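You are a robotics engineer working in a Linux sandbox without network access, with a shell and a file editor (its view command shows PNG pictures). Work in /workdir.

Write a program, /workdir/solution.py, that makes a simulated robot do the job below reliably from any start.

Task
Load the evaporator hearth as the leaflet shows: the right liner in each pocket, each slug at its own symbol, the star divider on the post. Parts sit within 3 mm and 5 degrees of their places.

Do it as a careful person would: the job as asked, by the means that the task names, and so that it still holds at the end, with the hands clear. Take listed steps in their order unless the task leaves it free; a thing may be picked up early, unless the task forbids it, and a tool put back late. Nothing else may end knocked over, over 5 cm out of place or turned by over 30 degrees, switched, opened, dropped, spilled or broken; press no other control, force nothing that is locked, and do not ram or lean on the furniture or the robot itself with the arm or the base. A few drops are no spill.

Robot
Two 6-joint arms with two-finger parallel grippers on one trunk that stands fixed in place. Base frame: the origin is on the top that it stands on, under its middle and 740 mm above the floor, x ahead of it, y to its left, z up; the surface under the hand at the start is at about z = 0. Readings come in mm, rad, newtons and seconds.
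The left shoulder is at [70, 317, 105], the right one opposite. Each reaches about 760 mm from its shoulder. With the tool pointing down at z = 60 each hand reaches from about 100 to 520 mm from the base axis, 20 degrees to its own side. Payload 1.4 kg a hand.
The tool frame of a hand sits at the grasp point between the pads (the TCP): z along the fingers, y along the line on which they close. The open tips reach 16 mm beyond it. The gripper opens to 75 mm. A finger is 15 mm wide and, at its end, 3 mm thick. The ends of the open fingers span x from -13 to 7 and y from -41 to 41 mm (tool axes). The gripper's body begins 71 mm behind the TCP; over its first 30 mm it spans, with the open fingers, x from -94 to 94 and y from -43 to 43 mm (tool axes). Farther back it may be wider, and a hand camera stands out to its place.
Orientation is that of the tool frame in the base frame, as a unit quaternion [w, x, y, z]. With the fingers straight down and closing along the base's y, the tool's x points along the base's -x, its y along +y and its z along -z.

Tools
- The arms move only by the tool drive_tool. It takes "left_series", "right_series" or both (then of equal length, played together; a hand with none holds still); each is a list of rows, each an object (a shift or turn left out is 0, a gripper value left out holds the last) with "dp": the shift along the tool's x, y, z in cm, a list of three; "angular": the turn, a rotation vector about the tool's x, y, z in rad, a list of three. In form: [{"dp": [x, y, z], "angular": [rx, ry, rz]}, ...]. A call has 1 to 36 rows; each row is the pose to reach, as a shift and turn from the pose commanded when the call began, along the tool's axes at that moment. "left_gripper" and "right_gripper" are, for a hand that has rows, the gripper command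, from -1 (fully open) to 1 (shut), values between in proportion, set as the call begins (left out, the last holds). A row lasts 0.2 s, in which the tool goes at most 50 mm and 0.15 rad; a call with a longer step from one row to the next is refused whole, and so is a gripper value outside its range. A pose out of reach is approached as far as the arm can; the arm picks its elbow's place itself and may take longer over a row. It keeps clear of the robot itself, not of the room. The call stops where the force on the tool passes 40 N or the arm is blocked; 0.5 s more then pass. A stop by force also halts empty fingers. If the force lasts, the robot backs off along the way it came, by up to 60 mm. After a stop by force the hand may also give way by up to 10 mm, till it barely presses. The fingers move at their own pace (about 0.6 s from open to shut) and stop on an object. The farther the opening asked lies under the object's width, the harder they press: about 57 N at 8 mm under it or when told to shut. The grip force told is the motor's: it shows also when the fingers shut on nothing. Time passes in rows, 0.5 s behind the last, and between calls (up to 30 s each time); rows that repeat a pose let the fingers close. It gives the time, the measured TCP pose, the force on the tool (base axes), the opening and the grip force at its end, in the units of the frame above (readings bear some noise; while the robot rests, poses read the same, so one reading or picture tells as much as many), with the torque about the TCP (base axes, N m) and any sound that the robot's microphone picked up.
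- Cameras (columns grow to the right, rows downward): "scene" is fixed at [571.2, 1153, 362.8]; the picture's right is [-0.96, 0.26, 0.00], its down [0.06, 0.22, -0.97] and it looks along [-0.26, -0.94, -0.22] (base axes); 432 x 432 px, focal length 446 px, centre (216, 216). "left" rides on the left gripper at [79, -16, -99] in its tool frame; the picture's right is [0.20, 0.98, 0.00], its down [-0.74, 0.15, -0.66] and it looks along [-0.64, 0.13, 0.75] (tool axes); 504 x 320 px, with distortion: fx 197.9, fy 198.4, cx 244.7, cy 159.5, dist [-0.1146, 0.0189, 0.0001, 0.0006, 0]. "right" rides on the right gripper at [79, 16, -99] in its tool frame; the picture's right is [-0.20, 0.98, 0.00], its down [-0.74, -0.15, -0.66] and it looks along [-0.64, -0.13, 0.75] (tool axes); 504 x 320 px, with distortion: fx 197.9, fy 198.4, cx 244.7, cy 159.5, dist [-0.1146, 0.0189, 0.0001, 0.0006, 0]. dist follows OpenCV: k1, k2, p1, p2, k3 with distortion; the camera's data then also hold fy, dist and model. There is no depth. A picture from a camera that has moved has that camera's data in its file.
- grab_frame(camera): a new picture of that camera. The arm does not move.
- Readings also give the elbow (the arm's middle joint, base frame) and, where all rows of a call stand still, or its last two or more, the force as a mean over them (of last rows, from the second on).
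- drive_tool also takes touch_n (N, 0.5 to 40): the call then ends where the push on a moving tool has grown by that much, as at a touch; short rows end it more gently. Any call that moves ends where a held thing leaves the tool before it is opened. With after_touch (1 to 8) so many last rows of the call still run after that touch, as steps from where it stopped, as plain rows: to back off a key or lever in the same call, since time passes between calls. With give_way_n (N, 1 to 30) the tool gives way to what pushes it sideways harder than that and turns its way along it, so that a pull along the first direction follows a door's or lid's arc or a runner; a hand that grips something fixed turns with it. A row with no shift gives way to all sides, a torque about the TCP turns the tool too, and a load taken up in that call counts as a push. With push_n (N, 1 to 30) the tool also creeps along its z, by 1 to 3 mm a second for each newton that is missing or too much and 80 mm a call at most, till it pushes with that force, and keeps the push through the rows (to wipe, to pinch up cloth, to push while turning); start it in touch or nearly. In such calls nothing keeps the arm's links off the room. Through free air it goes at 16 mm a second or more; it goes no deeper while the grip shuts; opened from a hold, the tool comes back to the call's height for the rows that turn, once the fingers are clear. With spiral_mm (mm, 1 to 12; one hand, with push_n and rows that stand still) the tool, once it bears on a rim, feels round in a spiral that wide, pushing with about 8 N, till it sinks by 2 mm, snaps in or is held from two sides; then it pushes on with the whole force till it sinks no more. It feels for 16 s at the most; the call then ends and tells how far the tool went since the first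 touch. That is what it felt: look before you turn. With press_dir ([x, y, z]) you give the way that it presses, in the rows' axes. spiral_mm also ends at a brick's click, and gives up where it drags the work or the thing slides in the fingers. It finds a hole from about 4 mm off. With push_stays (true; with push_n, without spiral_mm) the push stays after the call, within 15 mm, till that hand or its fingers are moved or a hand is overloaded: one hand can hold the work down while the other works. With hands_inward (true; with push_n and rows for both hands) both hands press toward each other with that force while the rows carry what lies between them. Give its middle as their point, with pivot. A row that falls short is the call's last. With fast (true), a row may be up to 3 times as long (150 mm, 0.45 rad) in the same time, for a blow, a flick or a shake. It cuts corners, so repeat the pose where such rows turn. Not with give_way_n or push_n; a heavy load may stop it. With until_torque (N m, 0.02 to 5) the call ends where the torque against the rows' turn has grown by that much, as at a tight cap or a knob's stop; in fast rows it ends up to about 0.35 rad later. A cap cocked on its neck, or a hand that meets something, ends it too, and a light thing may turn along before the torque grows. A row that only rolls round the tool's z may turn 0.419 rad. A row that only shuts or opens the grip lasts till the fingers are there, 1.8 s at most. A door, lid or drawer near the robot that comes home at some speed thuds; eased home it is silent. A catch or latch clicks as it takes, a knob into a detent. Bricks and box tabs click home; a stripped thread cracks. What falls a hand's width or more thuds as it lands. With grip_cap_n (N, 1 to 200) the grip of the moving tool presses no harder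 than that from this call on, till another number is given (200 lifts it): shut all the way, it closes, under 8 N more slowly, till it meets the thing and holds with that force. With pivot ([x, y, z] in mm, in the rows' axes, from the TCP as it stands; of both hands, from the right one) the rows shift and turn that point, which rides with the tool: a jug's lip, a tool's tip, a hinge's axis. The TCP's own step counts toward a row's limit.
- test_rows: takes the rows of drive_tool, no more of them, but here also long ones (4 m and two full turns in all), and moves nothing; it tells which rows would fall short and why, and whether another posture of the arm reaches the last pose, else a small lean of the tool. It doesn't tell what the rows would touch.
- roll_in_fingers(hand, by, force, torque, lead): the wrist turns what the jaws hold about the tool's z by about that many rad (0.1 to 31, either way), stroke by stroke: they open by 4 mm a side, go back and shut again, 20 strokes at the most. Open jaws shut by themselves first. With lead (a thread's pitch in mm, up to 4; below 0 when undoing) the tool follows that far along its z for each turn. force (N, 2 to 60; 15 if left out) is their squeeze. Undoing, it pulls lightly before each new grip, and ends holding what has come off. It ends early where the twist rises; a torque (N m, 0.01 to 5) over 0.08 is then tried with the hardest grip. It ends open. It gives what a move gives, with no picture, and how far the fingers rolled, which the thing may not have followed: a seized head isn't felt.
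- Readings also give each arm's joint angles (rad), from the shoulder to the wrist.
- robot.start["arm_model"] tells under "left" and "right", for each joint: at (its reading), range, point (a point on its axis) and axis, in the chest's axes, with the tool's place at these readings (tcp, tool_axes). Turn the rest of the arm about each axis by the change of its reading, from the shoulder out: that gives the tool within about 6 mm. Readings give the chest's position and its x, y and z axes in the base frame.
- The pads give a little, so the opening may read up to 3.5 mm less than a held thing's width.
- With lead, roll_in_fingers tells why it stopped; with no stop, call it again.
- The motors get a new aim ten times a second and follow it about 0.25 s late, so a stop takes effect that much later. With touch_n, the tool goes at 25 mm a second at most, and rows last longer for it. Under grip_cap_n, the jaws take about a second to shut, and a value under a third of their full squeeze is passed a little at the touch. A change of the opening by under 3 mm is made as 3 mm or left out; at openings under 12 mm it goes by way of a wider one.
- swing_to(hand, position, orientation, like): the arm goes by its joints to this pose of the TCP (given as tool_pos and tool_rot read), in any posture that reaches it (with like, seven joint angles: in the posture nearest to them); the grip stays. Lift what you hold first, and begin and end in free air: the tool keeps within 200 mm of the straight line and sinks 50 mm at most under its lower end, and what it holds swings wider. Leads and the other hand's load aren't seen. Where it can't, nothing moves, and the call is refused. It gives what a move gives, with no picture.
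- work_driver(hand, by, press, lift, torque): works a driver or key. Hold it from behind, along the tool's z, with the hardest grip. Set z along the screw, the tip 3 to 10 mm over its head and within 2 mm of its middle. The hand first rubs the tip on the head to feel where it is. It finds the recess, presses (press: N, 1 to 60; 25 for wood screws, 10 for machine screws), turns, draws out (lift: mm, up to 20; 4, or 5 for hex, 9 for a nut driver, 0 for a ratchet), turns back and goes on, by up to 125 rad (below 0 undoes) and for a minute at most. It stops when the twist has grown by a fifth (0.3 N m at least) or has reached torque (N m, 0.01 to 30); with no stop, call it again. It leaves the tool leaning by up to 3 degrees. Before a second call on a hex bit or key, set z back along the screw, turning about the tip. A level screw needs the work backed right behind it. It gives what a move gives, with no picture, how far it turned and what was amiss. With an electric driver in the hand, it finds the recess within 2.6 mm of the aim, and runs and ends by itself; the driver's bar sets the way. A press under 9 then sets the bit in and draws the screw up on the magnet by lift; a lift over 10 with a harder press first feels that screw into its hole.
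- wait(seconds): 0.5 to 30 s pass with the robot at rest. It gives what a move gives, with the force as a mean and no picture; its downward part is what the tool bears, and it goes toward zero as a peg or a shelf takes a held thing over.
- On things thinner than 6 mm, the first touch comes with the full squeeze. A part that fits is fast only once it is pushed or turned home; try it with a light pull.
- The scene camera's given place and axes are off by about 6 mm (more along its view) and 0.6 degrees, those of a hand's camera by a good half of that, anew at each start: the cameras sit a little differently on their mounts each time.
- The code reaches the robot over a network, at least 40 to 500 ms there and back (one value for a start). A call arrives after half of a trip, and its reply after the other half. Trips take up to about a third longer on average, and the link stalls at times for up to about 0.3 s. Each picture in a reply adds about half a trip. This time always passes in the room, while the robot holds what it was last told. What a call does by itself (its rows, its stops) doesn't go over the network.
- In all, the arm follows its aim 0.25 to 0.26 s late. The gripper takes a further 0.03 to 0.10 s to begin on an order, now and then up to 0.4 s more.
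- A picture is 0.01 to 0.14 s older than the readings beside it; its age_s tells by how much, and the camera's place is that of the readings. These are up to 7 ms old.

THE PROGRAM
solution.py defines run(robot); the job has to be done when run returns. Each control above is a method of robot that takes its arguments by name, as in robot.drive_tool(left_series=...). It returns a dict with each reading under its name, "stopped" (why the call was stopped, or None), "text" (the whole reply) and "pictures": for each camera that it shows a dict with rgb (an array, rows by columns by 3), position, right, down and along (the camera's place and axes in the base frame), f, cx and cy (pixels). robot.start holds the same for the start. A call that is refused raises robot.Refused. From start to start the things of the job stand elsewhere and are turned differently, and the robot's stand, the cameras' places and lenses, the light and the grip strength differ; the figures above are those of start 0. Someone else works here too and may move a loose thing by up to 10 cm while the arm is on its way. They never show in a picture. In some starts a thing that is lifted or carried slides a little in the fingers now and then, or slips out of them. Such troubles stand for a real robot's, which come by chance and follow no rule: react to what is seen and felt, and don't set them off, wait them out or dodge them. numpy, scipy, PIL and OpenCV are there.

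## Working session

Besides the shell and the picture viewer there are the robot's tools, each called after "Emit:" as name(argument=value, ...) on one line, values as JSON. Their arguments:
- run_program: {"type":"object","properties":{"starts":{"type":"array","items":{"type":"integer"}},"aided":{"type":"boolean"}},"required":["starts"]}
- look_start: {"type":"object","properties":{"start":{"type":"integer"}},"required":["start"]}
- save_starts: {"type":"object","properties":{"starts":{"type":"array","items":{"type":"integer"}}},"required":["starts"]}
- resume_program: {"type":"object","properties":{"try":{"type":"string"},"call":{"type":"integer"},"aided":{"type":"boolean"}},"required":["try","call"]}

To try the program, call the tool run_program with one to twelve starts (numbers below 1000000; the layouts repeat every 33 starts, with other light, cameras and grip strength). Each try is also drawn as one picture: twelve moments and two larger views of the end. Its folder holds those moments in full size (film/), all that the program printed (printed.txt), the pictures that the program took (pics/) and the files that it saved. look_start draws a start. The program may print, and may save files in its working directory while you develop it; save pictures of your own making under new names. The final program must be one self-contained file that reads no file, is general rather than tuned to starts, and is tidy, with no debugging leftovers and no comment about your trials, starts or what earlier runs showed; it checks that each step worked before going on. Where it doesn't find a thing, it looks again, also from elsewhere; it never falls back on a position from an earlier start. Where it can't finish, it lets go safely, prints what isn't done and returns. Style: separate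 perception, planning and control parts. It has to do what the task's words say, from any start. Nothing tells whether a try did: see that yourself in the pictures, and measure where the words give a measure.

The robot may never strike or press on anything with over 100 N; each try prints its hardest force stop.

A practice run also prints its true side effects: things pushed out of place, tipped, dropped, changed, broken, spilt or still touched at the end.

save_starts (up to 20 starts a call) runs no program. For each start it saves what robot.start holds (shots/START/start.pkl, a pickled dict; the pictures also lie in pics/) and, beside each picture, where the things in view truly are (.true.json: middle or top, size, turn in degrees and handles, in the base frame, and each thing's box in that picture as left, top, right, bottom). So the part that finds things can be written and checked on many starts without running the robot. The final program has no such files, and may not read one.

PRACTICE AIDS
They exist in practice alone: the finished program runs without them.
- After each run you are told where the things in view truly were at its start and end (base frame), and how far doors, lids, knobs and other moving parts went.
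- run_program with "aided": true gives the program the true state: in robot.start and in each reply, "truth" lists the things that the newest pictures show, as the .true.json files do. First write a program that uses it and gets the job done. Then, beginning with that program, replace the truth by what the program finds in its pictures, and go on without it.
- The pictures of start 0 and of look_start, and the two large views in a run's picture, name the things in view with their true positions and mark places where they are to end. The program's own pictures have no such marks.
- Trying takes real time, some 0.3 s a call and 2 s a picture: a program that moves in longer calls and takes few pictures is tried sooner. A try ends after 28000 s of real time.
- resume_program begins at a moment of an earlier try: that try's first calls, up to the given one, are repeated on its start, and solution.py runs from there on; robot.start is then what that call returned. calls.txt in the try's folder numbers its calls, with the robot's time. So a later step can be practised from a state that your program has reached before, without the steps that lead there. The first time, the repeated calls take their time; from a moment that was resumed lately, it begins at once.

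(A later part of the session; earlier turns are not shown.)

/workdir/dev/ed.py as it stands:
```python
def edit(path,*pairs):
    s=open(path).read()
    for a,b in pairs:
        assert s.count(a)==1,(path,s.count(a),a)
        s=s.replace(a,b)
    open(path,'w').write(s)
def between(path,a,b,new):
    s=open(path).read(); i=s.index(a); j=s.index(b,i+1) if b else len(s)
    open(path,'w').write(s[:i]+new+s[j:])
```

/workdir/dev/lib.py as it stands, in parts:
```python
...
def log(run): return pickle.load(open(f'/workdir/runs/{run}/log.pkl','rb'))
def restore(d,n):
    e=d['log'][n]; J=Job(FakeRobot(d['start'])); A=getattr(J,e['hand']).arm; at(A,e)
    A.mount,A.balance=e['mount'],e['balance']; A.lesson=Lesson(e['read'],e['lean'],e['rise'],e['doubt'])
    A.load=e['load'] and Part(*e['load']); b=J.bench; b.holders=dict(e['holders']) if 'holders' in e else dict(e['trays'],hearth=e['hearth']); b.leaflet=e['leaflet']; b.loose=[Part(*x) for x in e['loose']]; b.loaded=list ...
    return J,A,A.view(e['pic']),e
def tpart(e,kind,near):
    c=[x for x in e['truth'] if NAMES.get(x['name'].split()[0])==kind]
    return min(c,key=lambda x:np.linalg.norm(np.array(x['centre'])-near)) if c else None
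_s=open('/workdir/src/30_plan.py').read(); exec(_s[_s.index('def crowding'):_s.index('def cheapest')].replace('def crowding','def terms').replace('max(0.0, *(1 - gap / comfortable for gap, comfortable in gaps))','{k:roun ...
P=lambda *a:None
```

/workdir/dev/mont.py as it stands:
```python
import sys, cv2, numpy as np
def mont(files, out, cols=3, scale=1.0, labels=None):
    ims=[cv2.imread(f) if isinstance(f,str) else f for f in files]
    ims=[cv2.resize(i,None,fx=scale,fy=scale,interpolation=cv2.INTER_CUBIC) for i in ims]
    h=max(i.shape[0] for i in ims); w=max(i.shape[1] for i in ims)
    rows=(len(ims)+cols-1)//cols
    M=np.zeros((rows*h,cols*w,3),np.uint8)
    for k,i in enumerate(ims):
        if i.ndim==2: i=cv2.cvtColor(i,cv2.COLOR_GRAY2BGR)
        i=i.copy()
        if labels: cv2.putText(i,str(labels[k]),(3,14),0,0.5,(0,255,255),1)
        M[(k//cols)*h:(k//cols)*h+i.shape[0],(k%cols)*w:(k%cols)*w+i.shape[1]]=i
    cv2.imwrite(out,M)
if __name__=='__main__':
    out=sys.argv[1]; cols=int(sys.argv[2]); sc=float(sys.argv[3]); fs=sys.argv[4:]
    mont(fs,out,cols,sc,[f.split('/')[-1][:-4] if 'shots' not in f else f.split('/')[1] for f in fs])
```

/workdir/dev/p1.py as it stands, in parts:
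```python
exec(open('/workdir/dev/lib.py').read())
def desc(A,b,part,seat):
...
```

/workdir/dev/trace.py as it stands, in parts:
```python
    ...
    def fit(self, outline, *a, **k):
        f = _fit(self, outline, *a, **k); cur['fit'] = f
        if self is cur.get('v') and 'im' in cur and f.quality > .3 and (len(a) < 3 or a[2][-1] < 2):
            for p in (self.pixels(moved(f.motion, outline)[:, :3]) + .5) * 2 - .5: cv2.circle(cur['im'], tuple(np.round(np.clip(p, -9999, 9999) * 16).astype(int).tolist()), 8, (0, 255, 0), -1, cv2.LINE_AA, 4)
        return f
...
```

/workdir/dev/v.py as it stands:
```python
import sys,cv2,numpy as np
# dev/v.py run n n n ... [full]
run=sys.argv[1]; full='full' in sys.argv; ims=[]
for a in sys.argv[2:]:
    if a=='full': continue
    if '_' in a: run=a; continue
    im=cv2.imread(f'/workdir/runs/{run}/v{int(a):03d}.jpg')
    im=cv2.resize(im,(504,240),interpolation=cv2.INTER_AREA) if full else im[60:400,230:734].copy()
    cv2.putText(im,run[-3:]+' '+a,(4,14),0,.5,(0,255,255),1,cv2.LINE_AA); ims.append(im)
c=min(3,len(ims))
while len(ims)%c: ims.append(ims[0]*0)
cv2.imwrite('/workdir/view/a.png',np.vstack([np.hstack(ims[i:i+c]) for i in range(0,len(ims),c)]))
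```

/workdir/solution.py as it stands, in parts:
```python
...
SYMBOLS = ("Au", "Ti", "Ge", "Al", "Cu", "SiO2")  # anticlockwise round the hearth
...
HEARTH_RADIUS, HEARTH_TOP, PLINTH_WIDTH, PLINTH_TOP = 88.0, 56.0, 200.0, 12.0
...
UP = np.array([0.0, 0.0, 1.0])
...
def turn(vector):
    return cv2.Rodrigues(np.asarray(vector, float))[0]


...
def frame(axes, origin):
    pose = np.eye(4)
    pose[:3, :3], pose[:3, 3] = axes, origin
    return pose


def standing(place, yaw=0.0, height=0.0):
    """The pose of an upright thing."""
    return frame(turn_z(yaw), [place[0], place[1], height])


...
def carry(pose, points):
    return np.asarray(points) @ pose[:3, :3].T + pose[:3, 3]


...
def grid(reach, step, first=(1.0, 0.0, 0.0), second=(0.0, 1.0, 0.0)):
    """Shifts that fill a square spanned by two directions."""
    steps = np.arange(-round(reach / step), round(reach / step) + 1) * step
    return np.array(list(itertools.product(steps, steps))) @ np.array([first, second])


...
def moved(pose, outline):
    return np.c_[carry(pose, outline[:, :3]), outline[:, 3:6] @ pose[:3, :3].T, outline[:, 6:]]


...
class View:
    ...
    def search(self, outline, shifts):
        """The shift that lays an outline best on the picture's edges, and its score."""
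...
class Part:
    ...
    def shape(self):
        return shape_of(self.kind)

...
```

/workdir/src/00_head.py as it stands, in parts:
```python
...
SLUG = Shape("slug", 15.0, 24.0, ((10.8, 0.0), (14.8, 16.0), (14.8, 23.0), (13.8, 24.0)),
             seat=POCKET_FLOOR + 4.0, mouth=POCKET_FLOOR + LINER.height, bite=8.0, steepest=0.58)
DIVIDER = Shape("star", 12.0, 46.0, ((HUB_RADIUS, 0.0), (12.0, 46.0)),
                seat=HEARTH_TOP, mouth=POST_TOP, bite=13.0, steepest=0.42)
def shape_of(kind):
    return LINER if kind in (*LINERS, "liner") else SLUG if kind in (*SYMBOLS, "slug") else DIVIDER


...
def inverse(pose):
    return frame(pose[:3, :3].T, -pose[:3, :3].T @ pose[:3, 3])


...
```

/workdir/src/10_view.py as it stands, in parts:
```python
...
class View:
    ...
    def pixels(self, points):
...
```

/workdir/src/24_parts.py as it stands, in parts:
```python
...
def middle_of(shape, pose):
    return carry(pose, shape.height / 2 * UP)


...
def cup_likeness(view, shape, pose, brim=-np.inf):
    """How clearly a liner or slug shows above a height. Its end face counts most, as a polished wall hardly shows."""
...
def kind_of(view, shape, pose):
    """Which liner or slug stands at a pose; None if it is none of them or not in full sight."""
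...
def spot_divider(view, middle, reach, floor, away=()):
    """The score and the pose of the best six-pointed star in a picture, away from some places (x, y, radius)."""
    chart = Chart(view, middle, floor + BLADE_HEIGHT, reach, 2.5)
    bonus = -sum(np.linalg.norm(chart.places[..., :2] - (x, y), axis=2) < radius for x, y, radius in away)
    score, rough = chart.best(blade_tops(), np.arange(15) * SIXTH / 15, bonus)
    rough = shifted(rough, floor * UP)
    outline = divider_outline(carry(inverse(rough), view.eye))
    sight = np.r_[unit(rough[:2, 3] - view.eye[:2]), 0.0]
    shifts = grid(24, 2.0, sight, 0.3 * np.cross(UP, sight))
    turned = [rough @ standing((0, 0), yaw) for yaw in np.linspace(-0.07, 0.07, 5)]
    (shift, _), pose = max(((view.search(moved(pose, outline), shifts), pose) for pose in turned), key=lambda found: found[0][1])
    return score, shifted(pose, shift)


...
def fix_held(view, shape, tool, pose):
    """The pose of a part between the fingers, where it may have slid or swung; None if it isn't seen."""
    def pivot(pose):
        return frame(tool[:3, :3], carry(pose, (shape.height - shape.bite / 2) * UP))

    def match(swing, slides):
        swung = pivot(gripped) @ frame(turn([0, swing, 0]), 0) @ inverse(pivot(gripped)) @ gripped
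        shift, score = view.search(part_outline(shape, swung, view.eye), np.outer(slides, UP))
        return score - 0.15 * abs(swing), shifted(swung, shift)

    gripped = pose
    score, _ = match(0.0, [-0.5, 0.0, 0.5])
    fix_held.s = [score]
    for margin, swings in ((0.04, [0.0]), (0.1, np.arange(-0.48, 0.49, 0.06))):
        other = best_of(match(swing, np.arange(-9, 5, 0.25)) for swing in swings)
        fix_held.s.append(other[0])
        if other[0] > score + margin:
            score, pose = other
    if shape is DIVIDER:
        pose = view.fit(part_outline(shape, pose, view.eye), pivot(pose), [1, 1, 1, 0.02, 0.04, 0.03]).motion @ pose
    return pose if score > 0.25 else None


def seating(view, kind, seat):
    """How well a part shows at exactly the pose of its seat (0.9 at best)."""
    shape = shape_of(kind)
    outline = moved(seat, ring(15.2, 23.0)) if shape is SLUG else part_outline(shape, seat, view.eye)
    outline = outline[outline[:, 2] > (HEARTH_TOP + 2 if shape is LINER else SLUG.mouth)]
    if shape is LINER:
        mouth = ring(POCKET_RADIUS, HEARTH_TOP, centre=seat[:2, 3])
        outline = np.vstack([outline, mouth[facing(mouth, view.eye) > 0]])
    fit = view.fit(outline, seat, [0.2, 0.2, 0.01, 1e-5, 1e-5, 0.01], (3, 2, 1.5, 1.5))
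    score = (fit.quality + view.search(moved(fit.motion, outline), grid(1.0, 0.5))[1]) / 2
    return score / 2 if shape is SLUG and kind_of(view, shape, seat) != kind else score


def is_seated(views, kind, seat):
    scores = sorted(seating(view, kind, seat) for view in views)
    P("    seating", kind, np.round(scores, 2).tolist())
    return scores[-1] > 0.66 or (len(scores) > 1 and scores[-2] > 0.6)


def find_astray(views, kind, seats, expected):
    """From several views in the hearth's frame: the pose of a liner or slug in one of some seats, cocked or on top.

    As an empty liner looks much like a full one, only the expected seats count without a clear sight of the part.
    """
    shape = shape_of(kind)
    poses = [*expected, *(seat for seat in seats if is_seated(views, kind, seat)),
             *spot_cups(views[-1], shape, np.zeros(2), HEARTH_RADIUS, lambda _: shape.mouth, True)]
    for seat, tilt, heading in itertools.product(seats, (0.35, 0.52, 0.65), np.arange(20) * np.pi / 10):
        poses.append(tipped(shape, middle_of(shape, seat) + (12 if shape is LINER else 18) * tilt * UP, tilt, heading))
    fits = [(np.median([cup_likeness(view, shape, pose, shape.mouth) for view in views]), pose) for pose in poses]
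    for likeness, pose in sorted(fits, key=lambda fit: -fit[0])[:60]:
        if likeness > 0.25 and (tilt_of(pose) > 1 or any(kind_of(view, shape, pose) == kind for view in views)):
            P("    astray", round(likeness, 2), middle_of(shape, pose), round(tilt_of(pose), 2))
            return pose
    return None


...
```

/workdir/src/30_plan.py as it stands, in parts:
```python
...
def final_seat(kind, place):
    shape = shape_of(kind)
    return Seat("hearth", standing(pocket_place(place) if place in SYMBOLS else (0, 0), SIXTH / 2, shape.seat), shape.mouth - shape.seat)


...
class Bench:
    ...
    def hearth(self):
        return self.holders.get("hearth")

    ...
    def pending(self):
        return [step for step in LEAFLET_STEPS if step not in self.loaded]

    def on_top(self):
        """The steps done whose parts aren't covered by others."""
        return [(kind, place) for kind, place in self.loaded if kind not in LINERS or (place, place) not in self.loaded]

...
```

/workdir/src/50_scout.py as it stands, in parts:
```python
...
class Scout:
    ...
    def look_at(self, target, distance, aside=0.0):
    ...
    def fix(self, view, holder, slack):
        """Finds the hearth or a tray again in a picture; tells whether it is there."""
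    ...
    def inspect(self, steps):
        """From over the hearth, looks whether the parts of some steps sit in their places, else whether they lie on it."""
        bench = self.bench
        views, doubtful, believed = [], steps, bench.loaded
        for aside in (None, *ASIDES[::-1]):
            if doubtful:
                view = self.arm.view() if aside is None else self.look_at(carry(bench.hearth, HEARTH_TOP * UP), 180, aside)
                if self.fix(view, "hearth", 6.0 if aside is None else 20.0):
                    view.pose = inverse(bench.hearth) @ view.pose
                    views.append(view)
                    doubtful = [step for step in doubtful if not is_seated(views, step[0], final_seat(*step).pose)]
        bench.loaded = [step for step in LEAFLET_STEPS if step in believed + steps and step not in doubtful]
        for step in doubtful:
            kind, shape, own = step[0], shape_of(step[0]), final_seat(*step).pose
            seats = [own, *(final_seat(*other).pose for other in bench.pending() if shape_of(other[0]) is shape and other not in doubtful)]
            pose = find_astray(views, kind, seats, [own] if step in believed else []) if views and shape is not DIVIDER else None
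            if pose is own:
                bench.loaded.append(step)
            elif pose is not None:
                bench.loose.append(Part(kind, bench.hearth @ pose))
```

View /workdir/view/a.png

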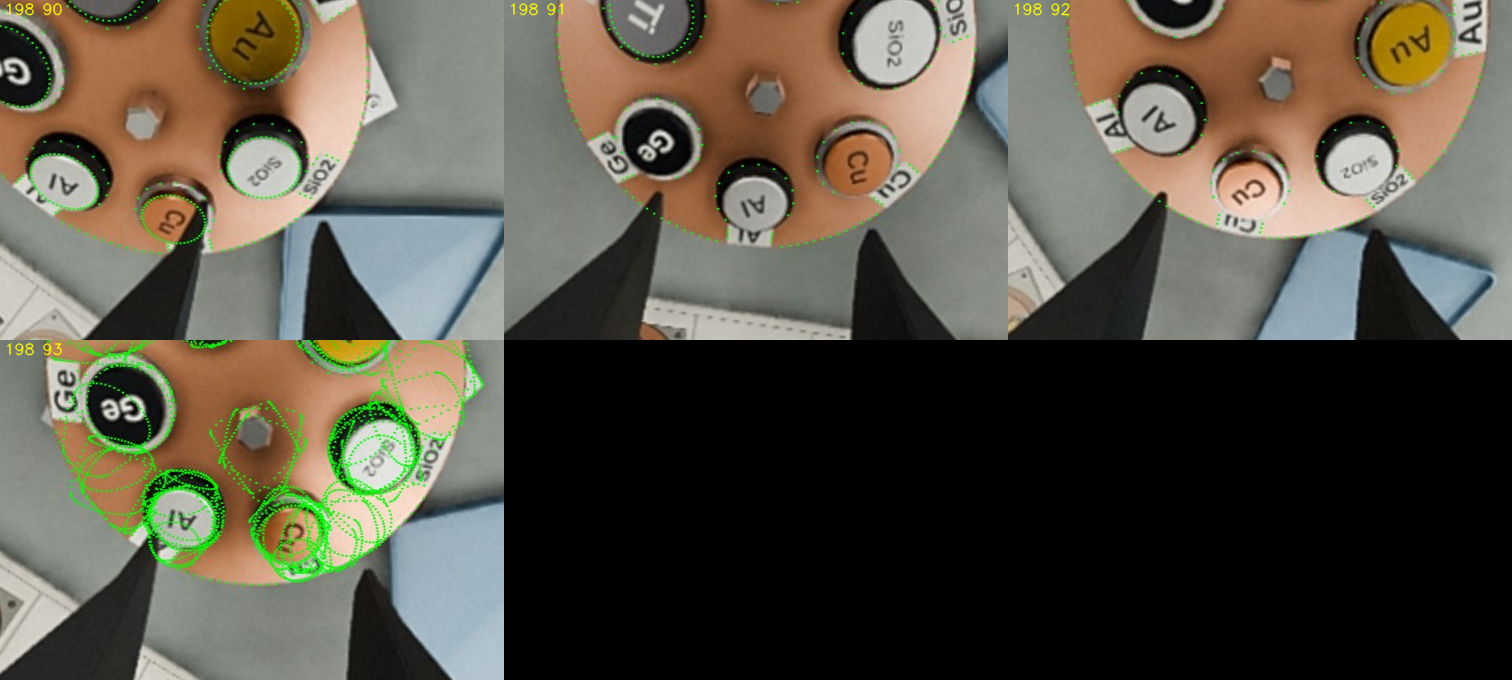

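```bash
cd /workdir && cat > dev/t6.py <<'E'
exec(open('/workdir/dev/lib.py').read().replace("P=lambda *a:None","P=lambda *a:None"))
_s=open('/workdir/src/24_parts.py').read(); exec(_s[_s.index('def seating'):_s.index('def is_seated')].replace('return score / 2 if shape is SLUG and kind_of(view, shape, seat) != kind else score','return score'))
def one(run):
    d=log(run); out=[]
    for n,e in enumerate(d['log']):
        if 'inspect' not in e['tag'] or 'holders' not in e: continue
        J,A,v,_=restore(d,n); b=J.bench; first=e['tag'].endswith('inspect')
        if not J.left.fix(v,'hearth',6. if first else 20.): continue
        v.pose=inverse(b.hearth)@v.pose
        steps=[s for s in b.on_top() if not first or s==b.loaded[-1]]+[s for s in b.pending() if shape_of(s[0]) is shape_of(b.pending()[0][0])][:2]
        for s in steps:
            seat=final_seat(*s).pose; sh=shape_of(s[0]); lab='ok' if s in b.loaded else 'empty'
            if e['truth'] and s in b.loaded:
                m=middle_of(sh,b.hearth@seat); t=tpart(e,s[0],m)
                if t is None: continue
                if np.linalg.norm(t['centre'][:2]-m[:2])>25: lab='empty'
                elif t.get('tilt',0)>6 or abs(t['centre'][2]-m[2])>1.6: lab='cocked'
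            out.append((s[0],lab,first,seating(v,s[0],seat),sh is not DIVIDER and kind_of(v,sh,seat)==s[0],v.pixels(middle_of(sh,seat))[1],run,n))
    return out
import multiprocessing as mp
cv2.setNumThreads(1)
with mp.Pool(2) as p: R=sum(p.map(one,[x.split('/')[-2] for x in sorted(glob.glob('/workdir/runs/02*/log.pkl'))],1),[])
pickle.dump(R,open('/workdir/dev/t6.pkl','wb'))
for key in sorted({x[:2] for x in R}):
    X=np.array([x[3:6] for x in R if x[:2]==key],float)
    print(*key,len(X),np.percentile(X[:,0],[0,2,10,50,90,98,100]),'kind',X[:,1].mean().round(2), 'max with kind',max(X[X[:,1]>0,0],default=0).__round__(2))
E
OMP_NUM_THREADS=1 timeout 560 python3 dev/t6.py
```

```text
Al empty 144 [0.   0.22 0.34 0.45 0.52 0.6  0.89] kind 0.01 max with kind 0.89
Al ok 80 [0.44 0.65 0.81 0.89 0.93 0.94 0.94] kind 1.0 max with kind 0.94
Au empty 83 [0.   0.28 0.43 0.48 0.55 0.66 0.81] kind 0.0 max with kind 0
Au ok 146 [0.   0.48 0.63 0.8  0.85 0.88 0.89] kind 0.71 max with kind 0.89
Cu empty 138 [0.39 0.42 0.46 0.52 0.6  0.68 0.83] kind 0.0 max with kind 0
Cu ok 79 [0.47 0.56 0.7  0.76 0.82 0.83 0.83] kind 0.99 max with kind 0.83
Ge empty 76 [0.35 0.36 0.47 0.52 0.77 0.83 0.84] kind 0.01 max with kind 0.76
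Ge ok 141 [0.6  0.69 0.74 0.77 0.81 0.88 0.93] kind 0.99 max with kind 0.93
SiO2 empty 73 [0.18 0.38 0.41 0.49 0.64 0.66 0.82] kind 0.0 max with kind 0
SiO2 ok 80 [0.57 0.8  0.83 0.92 0.94 0.95 0.95] kind 1.0 max with kind 0.95
Ti cocked 4 [0.26 0.27 0.27 0.33 0.38 0.39 0.39] kind 0.0 max with kind 0
Ti empty 116 [0.21 0.28 0.38 0.49 0.72 0.81 0.83] kind 0.0 max with kind 0
Ti ok 137 [0.45 0.55 0.7  0.86 0.92 0.93 0.94] kind 0.7 max with kind 0.94
alumina empty 85 [0.19 0.24 0.28 0.31 0.4  0.43 0.44] kind 0.14 max with kind 0.36
alumina ok 94 [0.8  0.8  0.82 0.84 0.88 0.89 0.89] kind 1.0 max with kind 0.89
divider empty 81 [0.05 0.05 0.06 0.08 0.1  0.11 0.13] kind 0.0 max with kind 0
divider ok 34 [0.66 0.67 0.69 0.74 0.78 0.81 0.85] kind 0.0 max with kind 0
graphite empty 145 [0.01 0.15 0.2  0.29 0.41 0.45 0.47] kind 0.01 max with kind 0.4
graphite ok 420 [0.56 0.62 0.67 0.72 0.78 0.81 0.88] kind 0.98 max with kind 0.88
molybdenum empty 182 [0.   0.02 0.2  0.33 0.39 0.43 0.52] kind 0.0 max with kind 0
molybdenum ok 236 [0.4  0.47 0.6  0.73 0.79 0.82 0.84] kind 0.86 max with kind 0.84
```

```bash
cd /workdir && cat > dev/q.py <<'E'
import sys; sys.path.insert(0,'/workdir/dev')
from ed import *
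edit('src/24_parts.py',('''    score = (fit.quality + view.search(moved(fit.motion, outline), grid(1.0, 0.5))[1]) / 2
    return score / 2 if shape is SLUG and kind_of(view, shape, seat) != kind else score
''','''    return (fit.quality + view.search(moved(fit.motion, outline), grid(1.0, 0.5))[1]) / 2
'''),
('''    scores = sorted(seating(view, kind, seat) for view in views)
''','''    if kind in SYMBOLS and all(kind_of(view, SLUG, seat) != kind for view in views):
        return False
    scores = sorted(seating(view, kind, seat) for view in views)
'''),
('''    fits = [(np.median([cup_likeness(view, shape, pose, shape.mouth) for view in views]), pose) for pose in poses]
''','''    fits = [(np.median([cup_likeness(view, shape, pose, shape.mouth) for view in views]) + 0.05 * (index < len(expected)), pose)
            for index, pose in enumerate(poses)]
'''),
('''    def match(swing, slides):
        swung = pivot(gripped) @ frame(turn([0, swing, 0]), 0) @ inverse(pivot(gripped)) @ gripped
''','''    def match(swing, twist, slides):
        swung = pivot(gripped) @ frame(turn([0, swing, 0]), 0) @ inverse(pivot(gripped)) @ gripped @ standing((0, 0), twist)
'''),
('''    gripped = pose
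    score, _ = match(0.0, [-0.5, 0.0, 0.5])
''','''    gripped = pose
    twists = np.linspace(-0.15, 0.15, 11) if shape is DIVIDER else [0.0]
    score, _ = match(0.0, 0.0, [-0.5, 0.0, 0.5])
'''),
('''match(swing, np.arange(-9, 5, 0.25)) for swing in swings)''','''match(swing, twist, np.arange(-9, 5, 0.25)) for swing, twist in itertools.product(swings, twists))'''))
edit('src/50_scout.py',('''                view = self.arm.view() if aside is None else self.look_at(carry(bench.hearth, HEARTH_TOP * UP), 180, aside)
''','''                target = carry(bench.hearth, [*(0.7 * final_seat(*doubtful[0]).pose[:2, 3]), HEARTH_TOP])
                view = self.arm.view() if aside is None else self.look_at(target, 180, aside)
'''))
E
python3 dev/q.py; cat src/*.py dev/e7.py dev/trace.py > solution.py && python3 -c "import solution"; rm -rf runs/00[3-8]* runs/01[1-5]*
```

```text
(no output)
```

Emit:
run_program(starts=[222,223,224,225,226,227,228,229,230], aided=true)

```text
start 222: the program ran to its end; ended at 643 s after 256 calls; force stops 0; side effects: none; picture: runs/026_start222/film.png
truly, at the start (base frame, mm): molybdenum liner middle [543.0, 368.0, 16.0], turned -150.0 degrees; graphite liner middle [569.0, 463.0, 16.0], turned -150.0 degrees; titanium slug middle [122.0, 118.0, 16.0], turned -152.0 degrees; alumina liner middle [447.0, 394.0, 16.0], turned -150.0 degrees; germanium slug middle [209.0, 109.0, 16.0], turned -134.0 degrees; graphite liner middle [482.0, 333.0, 16.0], turned -150.0 degrees; aluminium slug middle [74.0, 80.0, 16.0], turned -143.0 degrees; molybdenum liner middle [508.0, 428.0, 16.0], turned -150.0 degrees; copper slug middle [170.0, 157.0, 16.0], turned -161.0 degrees; graphite liner middle [603.0, 402.0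, 16.0], turned -150.0 degrees; star divider middle [290.0, -98.0, 23.0], turned 42.0 degrees; liner tray middle [525.0, 398.0, 6.0], turned -150.0 degrees; leaflet middle [616.0, 39.0, 133.0], turned -135.0 degrees; slug tray middle [142.0, 94.0, 6.0], turned -141.0 degrees
truly, at the end (base frame, mm): molybdenum liner middle [545.0, 368.0, 16.0], turned -156.0 degrees; graphite liner middle [569.0, 463.0, 16.0], turned -150.0 degrees; titanium slug middle [122.0, 118.0, 16.0], turned -152.0 degrees; alumina liner middle [447.0, 394.0, 16.0], turned -150.0 degrees; germanium slug middle [209.0, 109.0, 16.0], turned -134.0 degrees; graphite liner middle [544.0, 365.0, 39.0], turned 152.0 degrees; aluminium slug middle [74.0, 80.0, 16.0], turned -143.0 degrees; molybdenum liner middle [508.0, 428.0, 16.0], turned -150.0 degrees; copper slug middle [170.0, 157.0, 16.0], turned -161.0 degrees; graphite liner middle [604.0, 402.0, 16.0], turned -150.0 degrees; star divider middle [290.0, -98.0, 23.0], turned 42.0 degrees; glove box middle [-60.0, -647.0, 35.0], turned -131.0 degrees
Trouble: dropped
Trouble: the liner stands otherwise than thought
Trouble: the liner stands otherwise than thought
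Trouble: the fingers closed to 0 mm on the molybdenum
Trouble: the graphite isn't where it was
Trouble: the liner isn't where it was
Trouble: the graphite isn't where it was
Trouble: the liner isn't where it was
Trouble: the graphite isn't where it was
Trouble: the graphite isn't where it was
Trouble: the graphite isn't where it was
Trouble: the fingers closed to 0 mm on the molybdenum
Trouble: the graphite isn't where it was
Trouble: the graphite isn't where it was
Trouble: the graphite isn't where it was
Not done: graphite at Al, graphite at Ti, graphite at SiO2, alumina at Ge, molybdenum at Cu, molybdenum at Au, Ge at Ge, Ti at Ti, Au at Au, Al at Al, Cu at Cu, SiO2 at SiO2, divider at post.

start 223: the program ran to its end; ended at 716 s after 427 calls; force stops 0; side effects: none; picture: runs/026_start223/film.png
truly, at the start (base frame, mm): molybdenum liner middle [511.0, 447.0, 16.0], turned -127.0 degrees; gold slug middle [173.0, 79.0, 16.0], turned -78.0 degrees; graphite liner middle [497.0, 545.0, 16.0], turned -127.0 degrees; titanium slug middle [126.0, 153.0, 16.0], turned -114.0 degrees; alumina liner middle [413.0, 433.0, 16.0], turned -127.0 degrees; germanium slug middle [200.0, 200.0, 16.0], turned -96.0 degrees; graphite liner middle [469.0, 391.0, 16.0], turned -127.0 degrees; aluminium slug middle [113.0, 93.0, 16.0], turned -105.0 degrees; molybdenum liner middle [455.0, 489.0, 16.0], turned -127.0 degrees; copper slug middle [140.0, 214.0, 16.0], turned -123.0 degrees; graphite liner middle [553.0, 503.0, 16.0], turned -127.0 degrees; silica slug middle [187.0, 139.0, 16.0], turned -87.0 degrees; star divider middle [277.0, -140.0, 23.0], turned -77.0 degrees; leaflet middle [619.0, 32.0, 133.0], turned -132.0 degrees; liner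 tray middle [483.0, 468.0, 6.0], turned -127.0 degrees; slug tray middle [156.0, 146.0, 6.0], turned -103.0 degrees
truly, at the end (base frame, mm): molybdenum liner middle [331.0, 235.0, 53.0], turned -158.0 degrees; gold slug middle [331.0, 235.0, 57.0], turned -35.0 degrees; graphite liner middle [318.0, 184.0, 53.0], turned 168.0 degrees; titanium slug middle [318.0, 184.0, 57.0], turned -23.0 degrees; alumina liner middle [354.0, 147.0, 53.0], turned 168.0 degrees; germanium slug middle [354.0, 148.0, 57.0], turned 120.0 degrees; graphite liner middle [405.0, 161.0, 53.0], turned -158.0 degrees; aluminium slug middle [405.0, 161.0, 57.0], turned -45.0 degrees; molybdenum liner middle [418.0, 211.0, 53.0], turned -171.0 degrees; copper slug middle [418.0, 211.0, 57.0], turned -136.0 degrees; graphite liner middle [381.0, 248.0, 53.0], turned -164.0 degrees; silica slug middle [380.0, 248.0, 57.0], turned -58.0 degrees; star divider middle [368.0, 198.0, 79.0], turned -15.0 degrees; glove box middle [-60.0, -647.0, 35.0], turned -131.0 degrees; slug tray middle [156.0, 146.0, 6.0], turned -103.0 degrees; liner tray middle [483.0, 468.0, 6.0], turned -127.0 degrees
Trouble: dropped
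Trouble: the slug stands otherwise than thought
Trouble: dropped
Trouble: the SiO2 doesn't sit in its place
The hearth is loaded.

start 224: the program ran to its end; ended at 1278 s after 617 calls; force stops 0; side effects: none; picture: runs/026_start224/film.png
truly, at the start (base frame, mm): molybdenum liner middle [499.0, 301.0, 16.0], turned -133.0 degrees; gold slug middle [184.0, -114.0, 16.0], turned -108.0 degrees; graphite liner middle [495.0, 400.0, 16.0], turned -133.0 degrees; titanium slug middle [181.0, -27.0, 16.0], turned -144.0 degrees; alumina liner middle [400.0, 297.0, 16.0], turned -133.0 degrees; germanium slug middle [268.0, -24.0, 16.0], turned -126.0 degrees; graphite liner middle [451.0, 250.0, 16.0], turned -133.0 degrees; aluminium slug middle [139.0, -72.0, 16.0], turned -135.0 degrees; molybdenum liner middle [447.0, 349.0, 16.0], turned -133.0 degrees; copper slug middle [223.0, 19.0, 16.0], turned -153.0 degrees; graphite liner middle [546.0, 352.0, 16.0], turned -133.0 degrees; silica slug middle [226.0, -69.0, 16.0], turned -117.0 degrees; star divider middle [343.0, -293.0, 23.0], turned -142.0 degrees; liner tray middle [473.0, 325.0, 6.0], turned -133.0 degrees; slug tray middle [204.0, -48.0, 6.0], turned -133.0 degrees; leaflet middle [536.0, -32.0, 133.0], turned -130.0 degrees
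truly, at the end (base frame, mm): molybdenum liner middle [261.0, 164.0, 53.0], turned -161.0 degrees; gold slug middle [184.0, -114.0, 16.0], turned -108.0 degrees; graphite liner middle [247.0, 114.0, 53.0], turned 162.0 degrees; titanium slug middle [181.0, -27.0, 16.0], turned -144.0 degrees; alumina liner middle [284.0, 77.0, 53.0], turned -168.0 degrees; germanium slug middle [268.0, -24.0, 16.0], turned -126.0 degrees; graphite liner middle [311.0, 178.0, 53.0], turned -140.0 degrees; aluminium slug middle [139.0, -72.0, 16.0], turned -135.0 degrees; molybdenum liner middle [347.0, 141.0, 53.0], turned -28.0 degrees; copper slug middle [223.0, 19.0, 16.0], turned -153.0 degrees; graphite liner middle [367.0, 204.0, 12.0], turned -153.0 degrees; silica slug middle [226.0, -69.0, 16.0], turned -117.0 degrees; star divider middle [343.0, -293.0, 23.0], turned -142.0 degrees; glove box middle [-131.0, -718.0, 35.0], turned -131.0 degrees
Trouble: dropped
Trouble: dropped
Trouble: the liner isn't where it was
Trouble: the graphite isn't where it was
Trouble: the graphite isn't where it was
Trouble: the graphite isn't where it was
Trouble: the graphite isn't where it was
Trouble: the left camera can't be brought over [120. 232.]
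Trouble: the graphite isn't found
Trouble: the graphite stands otherwise than thought
Trouble: the graphite isn't where it was
Trouble: the graphite stands otherwise than thought
Trouble: dropped
Trouble: the fingers closed to 0 mm on the graphite
Trouble: the fingers closed to 32 mm on the graphite
Trouble: the graphite isn't where it was
Trouble: the graphite isn't where it was
Trouble: the graphite isn't where it was
Trouble: the graphite isn't where it was
Trouble: the fingers closed to 0 mm on the graphite
Trouble: the fingers closed to 0 mm on the graphite
Trouble: the graphite isn't where it was
Trouble: the graphite isn't where it was
Trouble: the graphite isn't found
Trouble: the graphite isn't where it was
Trouble: the graphite isn't where it was
Trouble: neither hand can take the liner
Not done: graphite at Al, Ge at Ge, Ti at Ti, Au at Au, Al at Al, Cu at Cu, SiO2 at SiO2, divider at post.

start 225: the program ran to its end; ended at 704 s after 364 calls; force stops 0; side effects: none; picture: runs/026_start225/film.png
truly, at the start (base frame, mm): molybdenum liner middle [587.0, 343.0, 16.0], turned -162.0 degrees; gold slug middle [165.0, 51.0, 16.0], turned -110.0 degrees; graphite liner middle [631.0, 432.0, 16.0], turned -162.0 degrees; titanium slug middle [166.0, 139.0, 16.0], turned -146.0 degrees; alumina liner middle [498.0, 387.0, 16.0], turned -162.0 degrees; germanium slug middle [253.0, 139.0, 16.0], turned -128.0 degrees; graphite liner middle [520.0, 321.0, 16.0], turned -162.0 degrees; aluminium slug middle [122.0, 96.0, 16.0], turned -137.0 degrees; molybdenum liner middle [565.0, 409.0, 16.0], turned -162.0 degrees; copper slug middle [210.0, 183.0, 16.0], turned -155.0 degrees; graphite liner middle [653.0, 365.0, 16.0],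 turned -162.0 degrees; silica slug middle [209.0, 95.0, 16.0], turned -119.0 degrees; star divider middle [206.0, -127.0, 23.0], turned 169.0 degrees; leaflet middle [588.0, 6.0, 133.0], turned -130.0 degrees; slug tray middle [187.0, 117.0, 6.0], turned -135.0 degrees
truly, at the end (base frame, mm): molybdenum liner middle [585.0, 342.0, 16.0], turned -161.0 degrees; gold slug middle [165.0, 51.0, 16.0], turned -110.0 degrees; graphite liner middle [541.0, 293.0, 20.0], turned -48.0 degrees; titanium slug middle [166.0, 139.0, 16.0], turned -146.0 degrees; alumina liner middle [331.0, 235.0, 53.0], turned -76.0 degrees; germanium slug middle [253.0, 139.0, 16.0], turned -128.0 degrees; graphite liner middle [404.0, 161.0, 53.0], turned -179.0 degrees; aluminium slug middle [122.0, 96.0, 16.0], turned -137.0 degrees; molybdenum liner middle [562.0, 408.0, 16.0], turned -161.0 degrees; copper slug middle [210.0, 183.0, 16.0], turned -155.0 degrees; graphite liner middle [381.0, 249.0, 53.0], turned 168.0 degrees; silica slug middle [209.0, 95.0, 16.0], turned -119.0 degrees; star divider middle [206.0, -127.0, 23.0], turned 169.0 degrees; glove box middle [-60.0, -647.0, 35.0], turned -131.0 degrees
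Trouble: dropped
Trouble: dropped
Trouble: the fingers closed to 0 mm on the alumina
Trouble: the fingers closed to 0 mm on the alumina
Trouble: the fingers closed to 1 mm on the alumina
Trouble: the fingers closed to 0 mm on the alumina
Trouble: the fingers closed to 0 mm on the alumina
Trouble: the fingers closed to 0 mm on the alumina
Trouble: the liner stands otherwise than thought
Trouble: the liner stands otherwise than thought
Trouble: the liner stands otherwise than thought
Trouble: the liner stands otherwise than thought
Trouble: the liner stands otherwise than thought
Trouble: the liner stands otherwise than thought
Trouble: the liner stands otherwise than thought
Trouble: the liner stands otherwise than thought
Not done: alumina at Ge, molybdenum at Cu, molybdenum at Au, Ge at Ge, Ti at Ti, Au at Au, Al at Al, Cu at Cu, SiO2 at SiO2, divider at post.

start 226: the program ran to its end; ended at 790 s after 391 calls; force stops 0; side effects: none; picture: runs/026_start226/film.png
truly, at the start (base frame, mm): molybdenum liner middle [485.0, 430.0, 16.0], turned -111.0 degrees; gold slug middle [202.0, 6.0, 16.0], turned -99.0 degrees; graphite liner middle [446.0, 521.0, 16.0], turned -111.0 degrees; titanium slug middle [186.0, 93.0, 16.0], turned -135.0 degrees; alumina liner middle [394.0, 391.0, 16.0], turned -111.0 degrees; germanium slug middle [273.0, 109.0, 16.0], turned -117.0 degrees; graphite liner middle [460.0, 365.0, 16.0], turned -111.0 degrees; aluminium slug middle [151.0, 42.0, 16.0], turned -126.0 degrees; molybdenum liner middle [420.0, 456.0, 16.0], turned -111.0 degrees; copper slug middle [222.0, 144.0, 16.0], turned -144.0 degrees; graphite liner middle [511.0, 495.0, 16.0], turned -111.0 degrees; silica slug middle [238.0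, 58.0, 16.0], turned -108.0 degrees; star divider middle [279.0, -121.0, 23.0], turned 146.0 degrees; liner tray middle [453.0, 443.0, 6.0], turned -111.0 degrees; slug tray middle [212.0, 75.0, 6.0], turned -124.0 degrees; leaflet middle [576.0, 29.0, 133.0], turned -146.0 degrees
truly, at the end (base frame, mm): molybdenum liner middle [331.0, 235.0, 53.0], turned 37.0 degrees; gold slug middle [331.0, 235.0, 57.0], turned -56.0 degrees; graphite liner middle [318.0, 184.0, 53.0], turned -165.0 degrees; titanium slug middle [318.0, 184.0, 57.0], turned -107.0 degrees; alumina liner middle [354.0, 148.0, 53.0], turned -160.0 degrees; germanium slug middle [355.0, 148.0, 57.0], turned -74.0 degrees; graphite liner middle [404.0, 161.0, 53.0], turned -141.0 degrees; aluminium slug middle [404.0, 162.0, 57.0], turned -81.0 degrees; molybdenum liner middle [418.0, 212.0, 53.0], turned -142.0 degrees; copper slug middle [418.0, 211.0, 57.0], turned -9.0 degrees; graphite liner middle [381.0, 248.0, 53.0], turned -140.0 degrees; silica slug middle [381.0, 248.0, 57.0], turned -61.0 degrees; star divider middle [367.0, 198.0, 79.0], turned 165.0 degrees; glove box middle [-60.0, -647.0, 35.0], turned -131.0 degrees; liner tray middle [454.0, 447.0, 6.0], turned -112.0 degrees
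Trouble: dropped
Trouble: the molybdenum isn't where it was
Trouble: dropped
The hearth is loaded.

start 227: the program ran to its end; ended at 1972 s after 1057 calls; force stops 0; side effects: none; picture: runs/026_start227/film.png
truly, at the start (base frame, mm): molybdenum liner middle [516.0, 421.0, 16.0], turned -172.0 degrees; gold slug middle [159.0, 46.0, 16.0], turned -96.0 degrees; graphite liner middle [575.0, 501.0, 16.0], turned -172.0 degrees; titanium slug middle [137.0, 131.0, 16.0], turned -132.0 degrees; alumina liner middle [436.0, 480.0, 16.0], turned -172.0 degrees; germanium slug middle [222.0, 152.0, 16.0], turned -114.0 degrees; graphite liner middle [446.0, 411.0, 16.0], turned -172.0 degrees; aluminium slug middle [106.0, 77.0, 16.0], turned -123.0 degrees; molybdenum liner middle [505.0, 490.0, 16.0], turned -172.0 degrees; copper slug middle [169.0, 184.0, 16.0], turned -141.0 degrees; graphite liner middle [585.0, 431.0, 16.0], turned -172.0 degrees; silica slug middle [191.0, 99.0, 16.0], turned -105.0 degrees; star divider middle [284.0, -107.0, 23.0], turned -73.0 degrees; leaflet middle [625.0, 26.0, 133.0], turned -135.0 degrees; liner tray middle [510.0, 456.0, 6.0], turned -172.0 degrees; slug tray middle [164.0, 115.0, 6.0], turned -121.0 degrees
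truly, at the end (base frame, mm): molybdenum liner middle [417.0, 211.0, 53.0], turned 161.0 degrees; gold slug middle [331.0, 235.0, 57.0], turned -31.0 degrees; graphite liner middle [381.0, 248.0, 53.0], turned -29.0 degrees; titanium slug middle [317.0, 184.0, 57.0], turned -86.0 degrees; alumina liner middle [354.0, 148.0, 53.0], turned 128.0 degrees; germanium slug middle [355.0, 148.0, 57.0], turned -93.0 degrees; graphite liner middle [404.0, 161.0, 53.0], turned 140.0 degrees; aluminium slug middle [422.0, -11.0, 12.0], turned 10.0 degrees; molybdenum liner middle [331.0, 235.0, 53.0], turned -96.0 degrees; copper slug middle [169.0, 184.0, 16.0], turned -141.0 degrees; graphite liner middle [317.0, 184.0, 53.0], turned 141.0 degrees; silica slug middle [191.0, 99.0, 16.0], turned -105.0 degrees; star divider middle [284.0, -107.0, 23.0], turned -73.0 degrees; glove box middle [-60.0, -647.0, 35.0], turned -131.0 degrees
Trouble: dropped
Trouble: the graphite isn't found
Trouble: the molybdenum isn't where it was
Trouble: the molybdenum doesn't sit in its place
Trouble: the liner isn't where it was
Trouble: the molybdenum doesn't sit in its place
Trouble: the left camera can't be brought over [169. 323.]
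Trouble: the molybdenum doesn't enter its place
Trouble: the liner stands otherwise than thought
Trouble: the liner isn't where it was
Trouble: the left camera can't be brought over [163. 328.]
Trouble: the liner stands otherwise than thought
Trouble: the liner isn't where it was
Trouble: the left camera can't be brought over [167. 325.]
Trouble: the left arm was held up on its way
Trouble: the molybdenum doesn't enter its place
Trouble: dropped
Trouble: the Ge isn't found
Trouble: dropped
Trouble: the fingers closed to 0 mm on the Al
Trouble: the fingers closed to 0 mm on the Al
Trouble: the fingers closed to 0 mm on the Al
Trouble: the fingers closed to 0 mm on the Al
Trouble: the fingers closed to 0 mm on the Al
Trouble: the fingers closed to 0 mm on the Al
Trouble: the fingers closed to 0 mm on the Al
Trouble: the fingers closed to 0 mm on the Al
Trouble: the fingers closed to 0 mm on the Al
Trouble: the fingers closed to 0 mm on the Al
Trouble: the fingers closed to 0 mm on the Al
Trouble: the fingers closed to 0 mm on the Al
Trouble: the fingers closed to 0 mm on the Al
Trouble: the left arm was stopped: stopped in row 2 (left hand): the held thing left the tool; the commanded pose is now the measured one
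Trouble: the fingers closed to 0 mm on the Al
Not done: Al at Al, Cu at Cu, SiO2 at SiO2, divider at post.

start 228: the program ran to its end; ended at 710 s after 406 calls; force stops 0; side effects: none; picture: runs/026_start228/film.png
truly, at the start (base frame, mm): molybdenum liner middle [588.0, 347.0, 16.0], turned -159.0 degrees; gold slug middle [220.0, -54.0, 16.0], turned -111.0 degrees; graphite liner middle [628.0, 437.0, 16.0], turned -159.0 degrees; titanium slug middle [221.0, 34.0, 16.0], turned -147.0 degrees; alumina liner middle [497.0, 387.0, 16.0], turned -159.0 degrees; germanium slug middle [309.0, 33.0, 16.0], turned -129.0 degrees; graphite liner middle [523.0, 321.0, 16.0], turned -159.0 degrees; aluminium slug middle [177.0, -9.0, 16.0], turned -138.0 degrees; molybdenum liner middle [563.0, 412.0, 16.0], turned -159.0 degrees; copper slug middle [266.0, 77.0, 16.0], turned -156.0 degrees; graphite liner middle [653.0, 372.0, 16.0], turned -159.0 degrees; silica slug middle [264.0, -10.0, 16.0], turned -120.0 degrees; star divider middle [309.0, -188.0, 23.0], turned 46.0 degrees; slug tray middle [243.0, 12.0, 6.0], turned -136.0 degrees; leaflet middle [617.0, 30.0, 133.0], turned -140.0 degrees; liner tray middle [575.0, 379.0, 6.0], turned -159.0 degrees
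truly, at the end (base frame, mm): molybdenum liner middle [331.0, 235.0, 53.0], turned -158.0 degrees; gold slug middle [331.0, 234.0, 57.0], turned -64.0 degrees; graphite liner middle [317.0, 184.0, 53.0], turned 166.0 degrees; titanium slug middle [316.0, 184.0, 57.0], turned -117.0 degrees; alumina liner middle [354.0, 147.0, 53.0], turned 167.0 degrees; germanium slug middle [354.0, 147.0, 57.0], turned -114.0 degrees; graphite liner middle [404.0, 161.0, 53.0], turned 171.0 degrees; aluminium slug middle [405.0, 161.0, 57.0], turned -82.0 degrees; molybdenum liner middle [418.0, 212.0, 53.0], turned 173.0 degrees; copper slug middle [418.0, 211.0, 57.0], turned -128.0 degrees; graphite liner middle [381.0, 248.0, 53.0], turned -171.0 degrees; silica slug middle [382.0, 248.0, 57.0], turned -77.0 degrees; star divider middle [368.0, 198.0, 79.0], turned 165.0 degrees; glove box middle [-60.0, -647.0, 35.0], turned -131.0 degrees
Trouble: dropped
Trouble: the left arm was stopped: stopped in row 5 (left hand): the held thing left the tool; the commanded pose is now the measured one
The hearth is loaded.

start 229: the program ran to its end; ended at 1099 s after 575 calls; force stops 0; side effects: none; picture: runs/026_start229/film.png
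truly, at the start (base frame, mm): molybdenum liner middle [520.0, 393.0, 16.0], turned -124.0 degrees; gold slug middle [175.0, 12.0, 16.0], turned -117.0 degrees; graphite liner middle [501.0, 490.0, 16.0], turned -124.0 degrees; titanium slug middle [186.0, 99.0, 16.0], turned -153.0 degrees; alumina liner middle [423.0, 373.0, 16.0], turned -124.0 degrees; germanium slug middle [273.0, 89.0, 16.0], turned -135.0 degrees; graphite liner middle [481.0, 335.0, 16.0], turned -124.0 degrees; aluminium slug middle [137.0, 61.0, 16.0], turned -144.0 degrees; molybdenum liner middle [462.0, 432.0, 16.0], turned -124.0 degrees; copper slug middle [234.0, 138.0, 16.0], turned -162.0 degrees; graphite liner middle [559.0, 451.0, 16.0], turned -124.0 degrees; silica slug middle [224.0, 51.0, 16.0], turned -126.0 degrees; star divider middle [248.0, -193.0, 23.0], turned 37.0 degrees; liner tray middle [491.0, 412.0, 6.0], turned -124.0 degrees; leaflet middle [538.0, 70.0, 133.0], turned -139.0 degrees; slug tray middle [205.0, 75.0, 6.0], turned -142.0 degrees
truly, at the end (base frame, mm): molybdenum liner middle [331.0, 235.0, 53.0], turned -139.0 degrees; gold slug middle [331.0, 235.0, 57.0], turned -59.0 degrees; graphite liner middle [452.0, 346.0, 16.0], turned -67.0 degrees; titanium slug middle [318.0, 182.0, 53.0], turned -125.0 degrees; alumina liner middle [354.0, 147.0, 53.0], turned -168.0 degrees; germanium slug middle [354.0, 147.0, 57.0], turned -123.0 degrees; graphite liner middle [405.0, 161.0, 53.0], turned -158.0 degrees; aluminium slug middle [405.0, 161.0, 57.0], turned -102.0 degrees; molybdenum liner middle [418.0, 211.0, 53.0], turned -156.0 degrees; copper slug middle [418.0, 211.0, 57.0], turned -136.0 degrees; graphite liner middle [381.0,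 248.0, 53.0], turned -155.0 degrees; silica slug middle [381.0, 248.0, 57.0], turned -82.0 degrees; star divider middle [368.0, 198.0, 79.0], turned 105.0 degrees; glove box middle [-60.0, -647.0, 35.0], turned -131.0 degrees
Trouble: dropped
Trouble: dropped
Trouble: the molybdenum doesn't sit in its place
Trouble: the left arm was stopped: stopped in row 4 (left hand): the held thing left the tool; the commanded pose is now the measured one
Trouble: the molybdenum isn't found
Trouble: the Ti doesn't sit in its place
Trouble: the fingers closed to 0 mm on the Ti
Trouble: the fingers closed to 0 mm on the Ti
Trouble: the fingers closed to 0 mm on the Ti
Trouble: the Ti isn't found
Trouble: the Au doesn't sit in its place
The hearth is loaded.

start 230: the program ran to its end; ended at 773 s after 406 calls; force stops 0; side effects: none; picture: runs/026_start230/film.png
truly, at the start (base frame, mm): molybdenum liner middle [467.0, 412.0, 16.0], turned -170.0 degrees; gold slug middle [114.0, 52.0, 16.0], turned -144.0 degrees; graphite liner middle [524.0, 493.0, 16.0], turned -170.0 degrees; titanium slug middle [163.0, 124.0, 16.0], turned -180.0 degrees; alumina liner middle [386.0, 469.0, 16.0], turned -170.0 degrees; germanium slug middle [236.0, 76.0, 16.0], turned -162.0 degrees; graphite liner middle [398.0, 400.0, 16.0], turned -170.0 degrees; aluminium slug middle [102.0, 112.0, 16.0], turned -171.0 degrees; molybdenum liner middle [455.0, 481.0, 16.0], turned -170.0 degrees; copper slug middle [224.0, 137.0, 16.0], turned 171.0 degrees; graphite liner middle [536.0, 424.0, 16.0], turned -170.0 degrees; silica slug middle [175.0, 64.0, 16.0], turned -153.0 degrees; star divider middle [233.0, -120.0, 23.0], turned -131.0 degrees; leaflet middle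 [560.0, 61.0, 133.0], turned -129.0 degrees; liner tray middle [461.0, 446.0, 6.0], turned -170.0 degrees; slug tray middle [169.0, 94.0, 6.0], turned -169.0 degrees
truly, at the end (base frame, mm): molybdenum liner middle [467.0, 412.0, 16.0], turned -170.0 degrees; gold slug middle [114.0, 52.0, 16.0], turned -144.0 degrees; graphite liner middle [524.0, 493.0, 16.0], turned -170.0 degrees; titanium slug middle [163.0, 124.0, 16.0], turned -180.0 degrees; alumina liner middle [386.0, 469.0, 16.0], turned -170.0 degrees; germanium slug middle [236.0, 76.0, 16.0], turned -162.0 degrees; graphite liner middle [404.0, 161.0, 53.0], turned 147.0 degrees; aluminium slug middle [102.0, 112.0, 16.0], turned -171.0 degrees; molybdenum liner middle [455.0, 481.0, 16.0], turned -170.0 degrees; copper slug middle [224.0, 137.0, 16.0], turned 171.0 degrees; graphite liner middle [382.0, 246.0, 63.0], turned -157.0 degrees; silica slug middle [175.0, 64.0, 16.0], turned -153.0 degrees; star divider middle [233.0, -120.0, 23.0], turned -131.0 degrees; glove box middle [-60.0, -647.0, 35.0], turned -131.0 degrees; liner tray middle [461.0, 446.0, 6.0], turned -170.0 degrees
Trouble: dropped
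Trouble: the fingers closed to 22 mm on the graphite
Trouble: the fingers closed to 22 mm on the graphite
Trouble: the fingers closed to 22 mm on the graphite
Trouble: the fingers closed to 22 mm on the graphite
Trouble: the fingers closed to 22 mm on the graphite
Trouble: the fingers closed to 22 mm on the graphite
Trouble: the fingers closed to 22 mm on the graphite
Trouble: the fingers closed to 22 mm on the graphite
Trouble: the fingers closed to 22 mm on the graphite
Trouble: the fingers closed to 22 mm on the graphite
Trouble: the fingers closed to 22 mm on the graphite
Trouble: the fingers closed to 22 mm on the graphite
Trouble: the fingers closed to 22 mm on the graphite
Trouble: the fingers closed to 22 mm on the graphite
Trouble: the fingers closed to 0 mm on the graphite
Not done: graphite at Ti, graphite at SiO2, alumina at Ge, molybdenum at Cu, molybdenum at Au, Ge at Ge, Ti at Ti, Au at Au, Al at Al, Cu at Cu, SiO2 at SiO2, divider at post.
```

```bash
cd /workdir && f(){ grep -n "^v\|FAULT\|TROUBLE\|astray\|stock\|seating\|release" runs/026_start$1/out.txt | awk '{sub(/^[0-9]+:/,"")} /^v/{v=$1;next} {print v,$0}' | sed -E 's/ +/ /g; s/molybdenum/Mo/g; s/graphite/C/g; s/[(),\x27]//g' | awk -v a=$2 -v b=$3 '{n=substr($1,2)+0} n>=a&&n<=b' | cut -c1-150; }; declare -f f > dev/f.sh; f 229 5 22; echo; f 222 3 14
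```

```text
v5 stock [alumina 432 367 C 509 489 C 565 447 Mo 468 432 Mo 524 391] ODD
v6 seating C [0.38]
v7 seating C [0.38 0.39]
v8 seating C [0.38 0.39 0.44]
v9 seating C [0.38 0.38 0.39 0.44]
v9 seating C [0.38 0.38 0.39 0.44]
v9 seating C [0.0 0.29 0.38 0.49]
v9 seating C [0.37 0.38 0.38 0.41]
v9 seating C [0.2 0.37 0.38 0.44]
v9 seating C [0.25 0.26 0.27 0.39]
v9 seating C [0.0 0.14 0.36 0.43]
v9 astray 0.54 [-47.1 -29.4 67.5] 0.0
v14 release C [-0.7 -0.2 0.7] 1.0
v15 stock [alumina 425 375 C 563 448 C 506 489 C 486 332 Mo 465 432 Mo 522 391] 
v21 release C [-1.1 -0.2 1.3] 2.7
v22 seating C [0.67]

v4 !! FAULT drop C [453.3 239. 122.2]
v4 TROUBLE dropped
v5 stock [alumina 441 396 C 605 407 C 567 466 liner 590 304 FALLEN liner 491 420 FALLEN] ODD
v6 TROUBLE the liner stands otherwise than thought
v11 release liner [ -0. -10. 33.5] 1.0
v12 TROUBLE the liner stands otherwise than thought
v12 TROUBLE the left arm cant reach along a straight line
v12 TROUBLE the left arm cant reach along a straight line
v12 TROUBLE the left arm cant reach along a straight line
v12 TROUBLE the left arm cant reach along a straight line
v12 TROUBLE the left arm cant reach along a straight line
v13 stock [C 602 406 C 565 466 alumina 447 392 Mo 506 429 C 541 370] ODD
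v14 stock [alumina 450 393 C 569 467 C 607 407 Mo 510 430 C 545 371] ODD
```

```bash
cd /workdir && . dev/f.sh; f 229 23 31 | head -14; python3 - <<'E'
exec(open('/workdir/dev/lib.py').read())
for run,ns,k in (('026_start229',(26,30),'graphite'),('026_start222',(5,9,12),'graphite')):
    d=log(run)
    for n in ns: print(run,n,[(x['centre'],x.get('tilt',0)) for x in d['log'][n]['truth'] if x['name'].startswith(k)])
E
python3 dev/v.py 026_start229 27 28 026_start222 5 7 10 11
```

```text
v25 !! FAULT drop C [496.1 445.7 123. ]
v25 TROUBLE dropped
v26 stock [C 562 451 alumina 424 377 C 503 448 Mo 520 393 Mo 464 435] 
026_start229 26 [([500.0, 446.0, 16.0], 0), ([405.0, 162.0, 53.0], 0), ([559.0, 451.0, 16.0], 0)]
026_start229 30 [([320.0, 190.0, 94.0], 1), ([405.0, 162.0, 53.0], 0), ([559.0, 451.0, 16.0], 0)]
026_start222 5 [([569.0, 463.0, 16.0], 0), ([598.0, 301.0, 12.0], 180), ([603.0, 402.0, 16.0], 0)]
026_start222 9 [([569.0, 463.0, 16.0], 0), ([598.0, 301.0, 12.0], 180), ([603.0, 402.0, 16.0], 0)]
026_start222 12 [([569.0, 463.0, 16.0], 0), ([542.0, 366.0, 39.0], 79), ([604.0, 402.0, 16.0], 0)]
```

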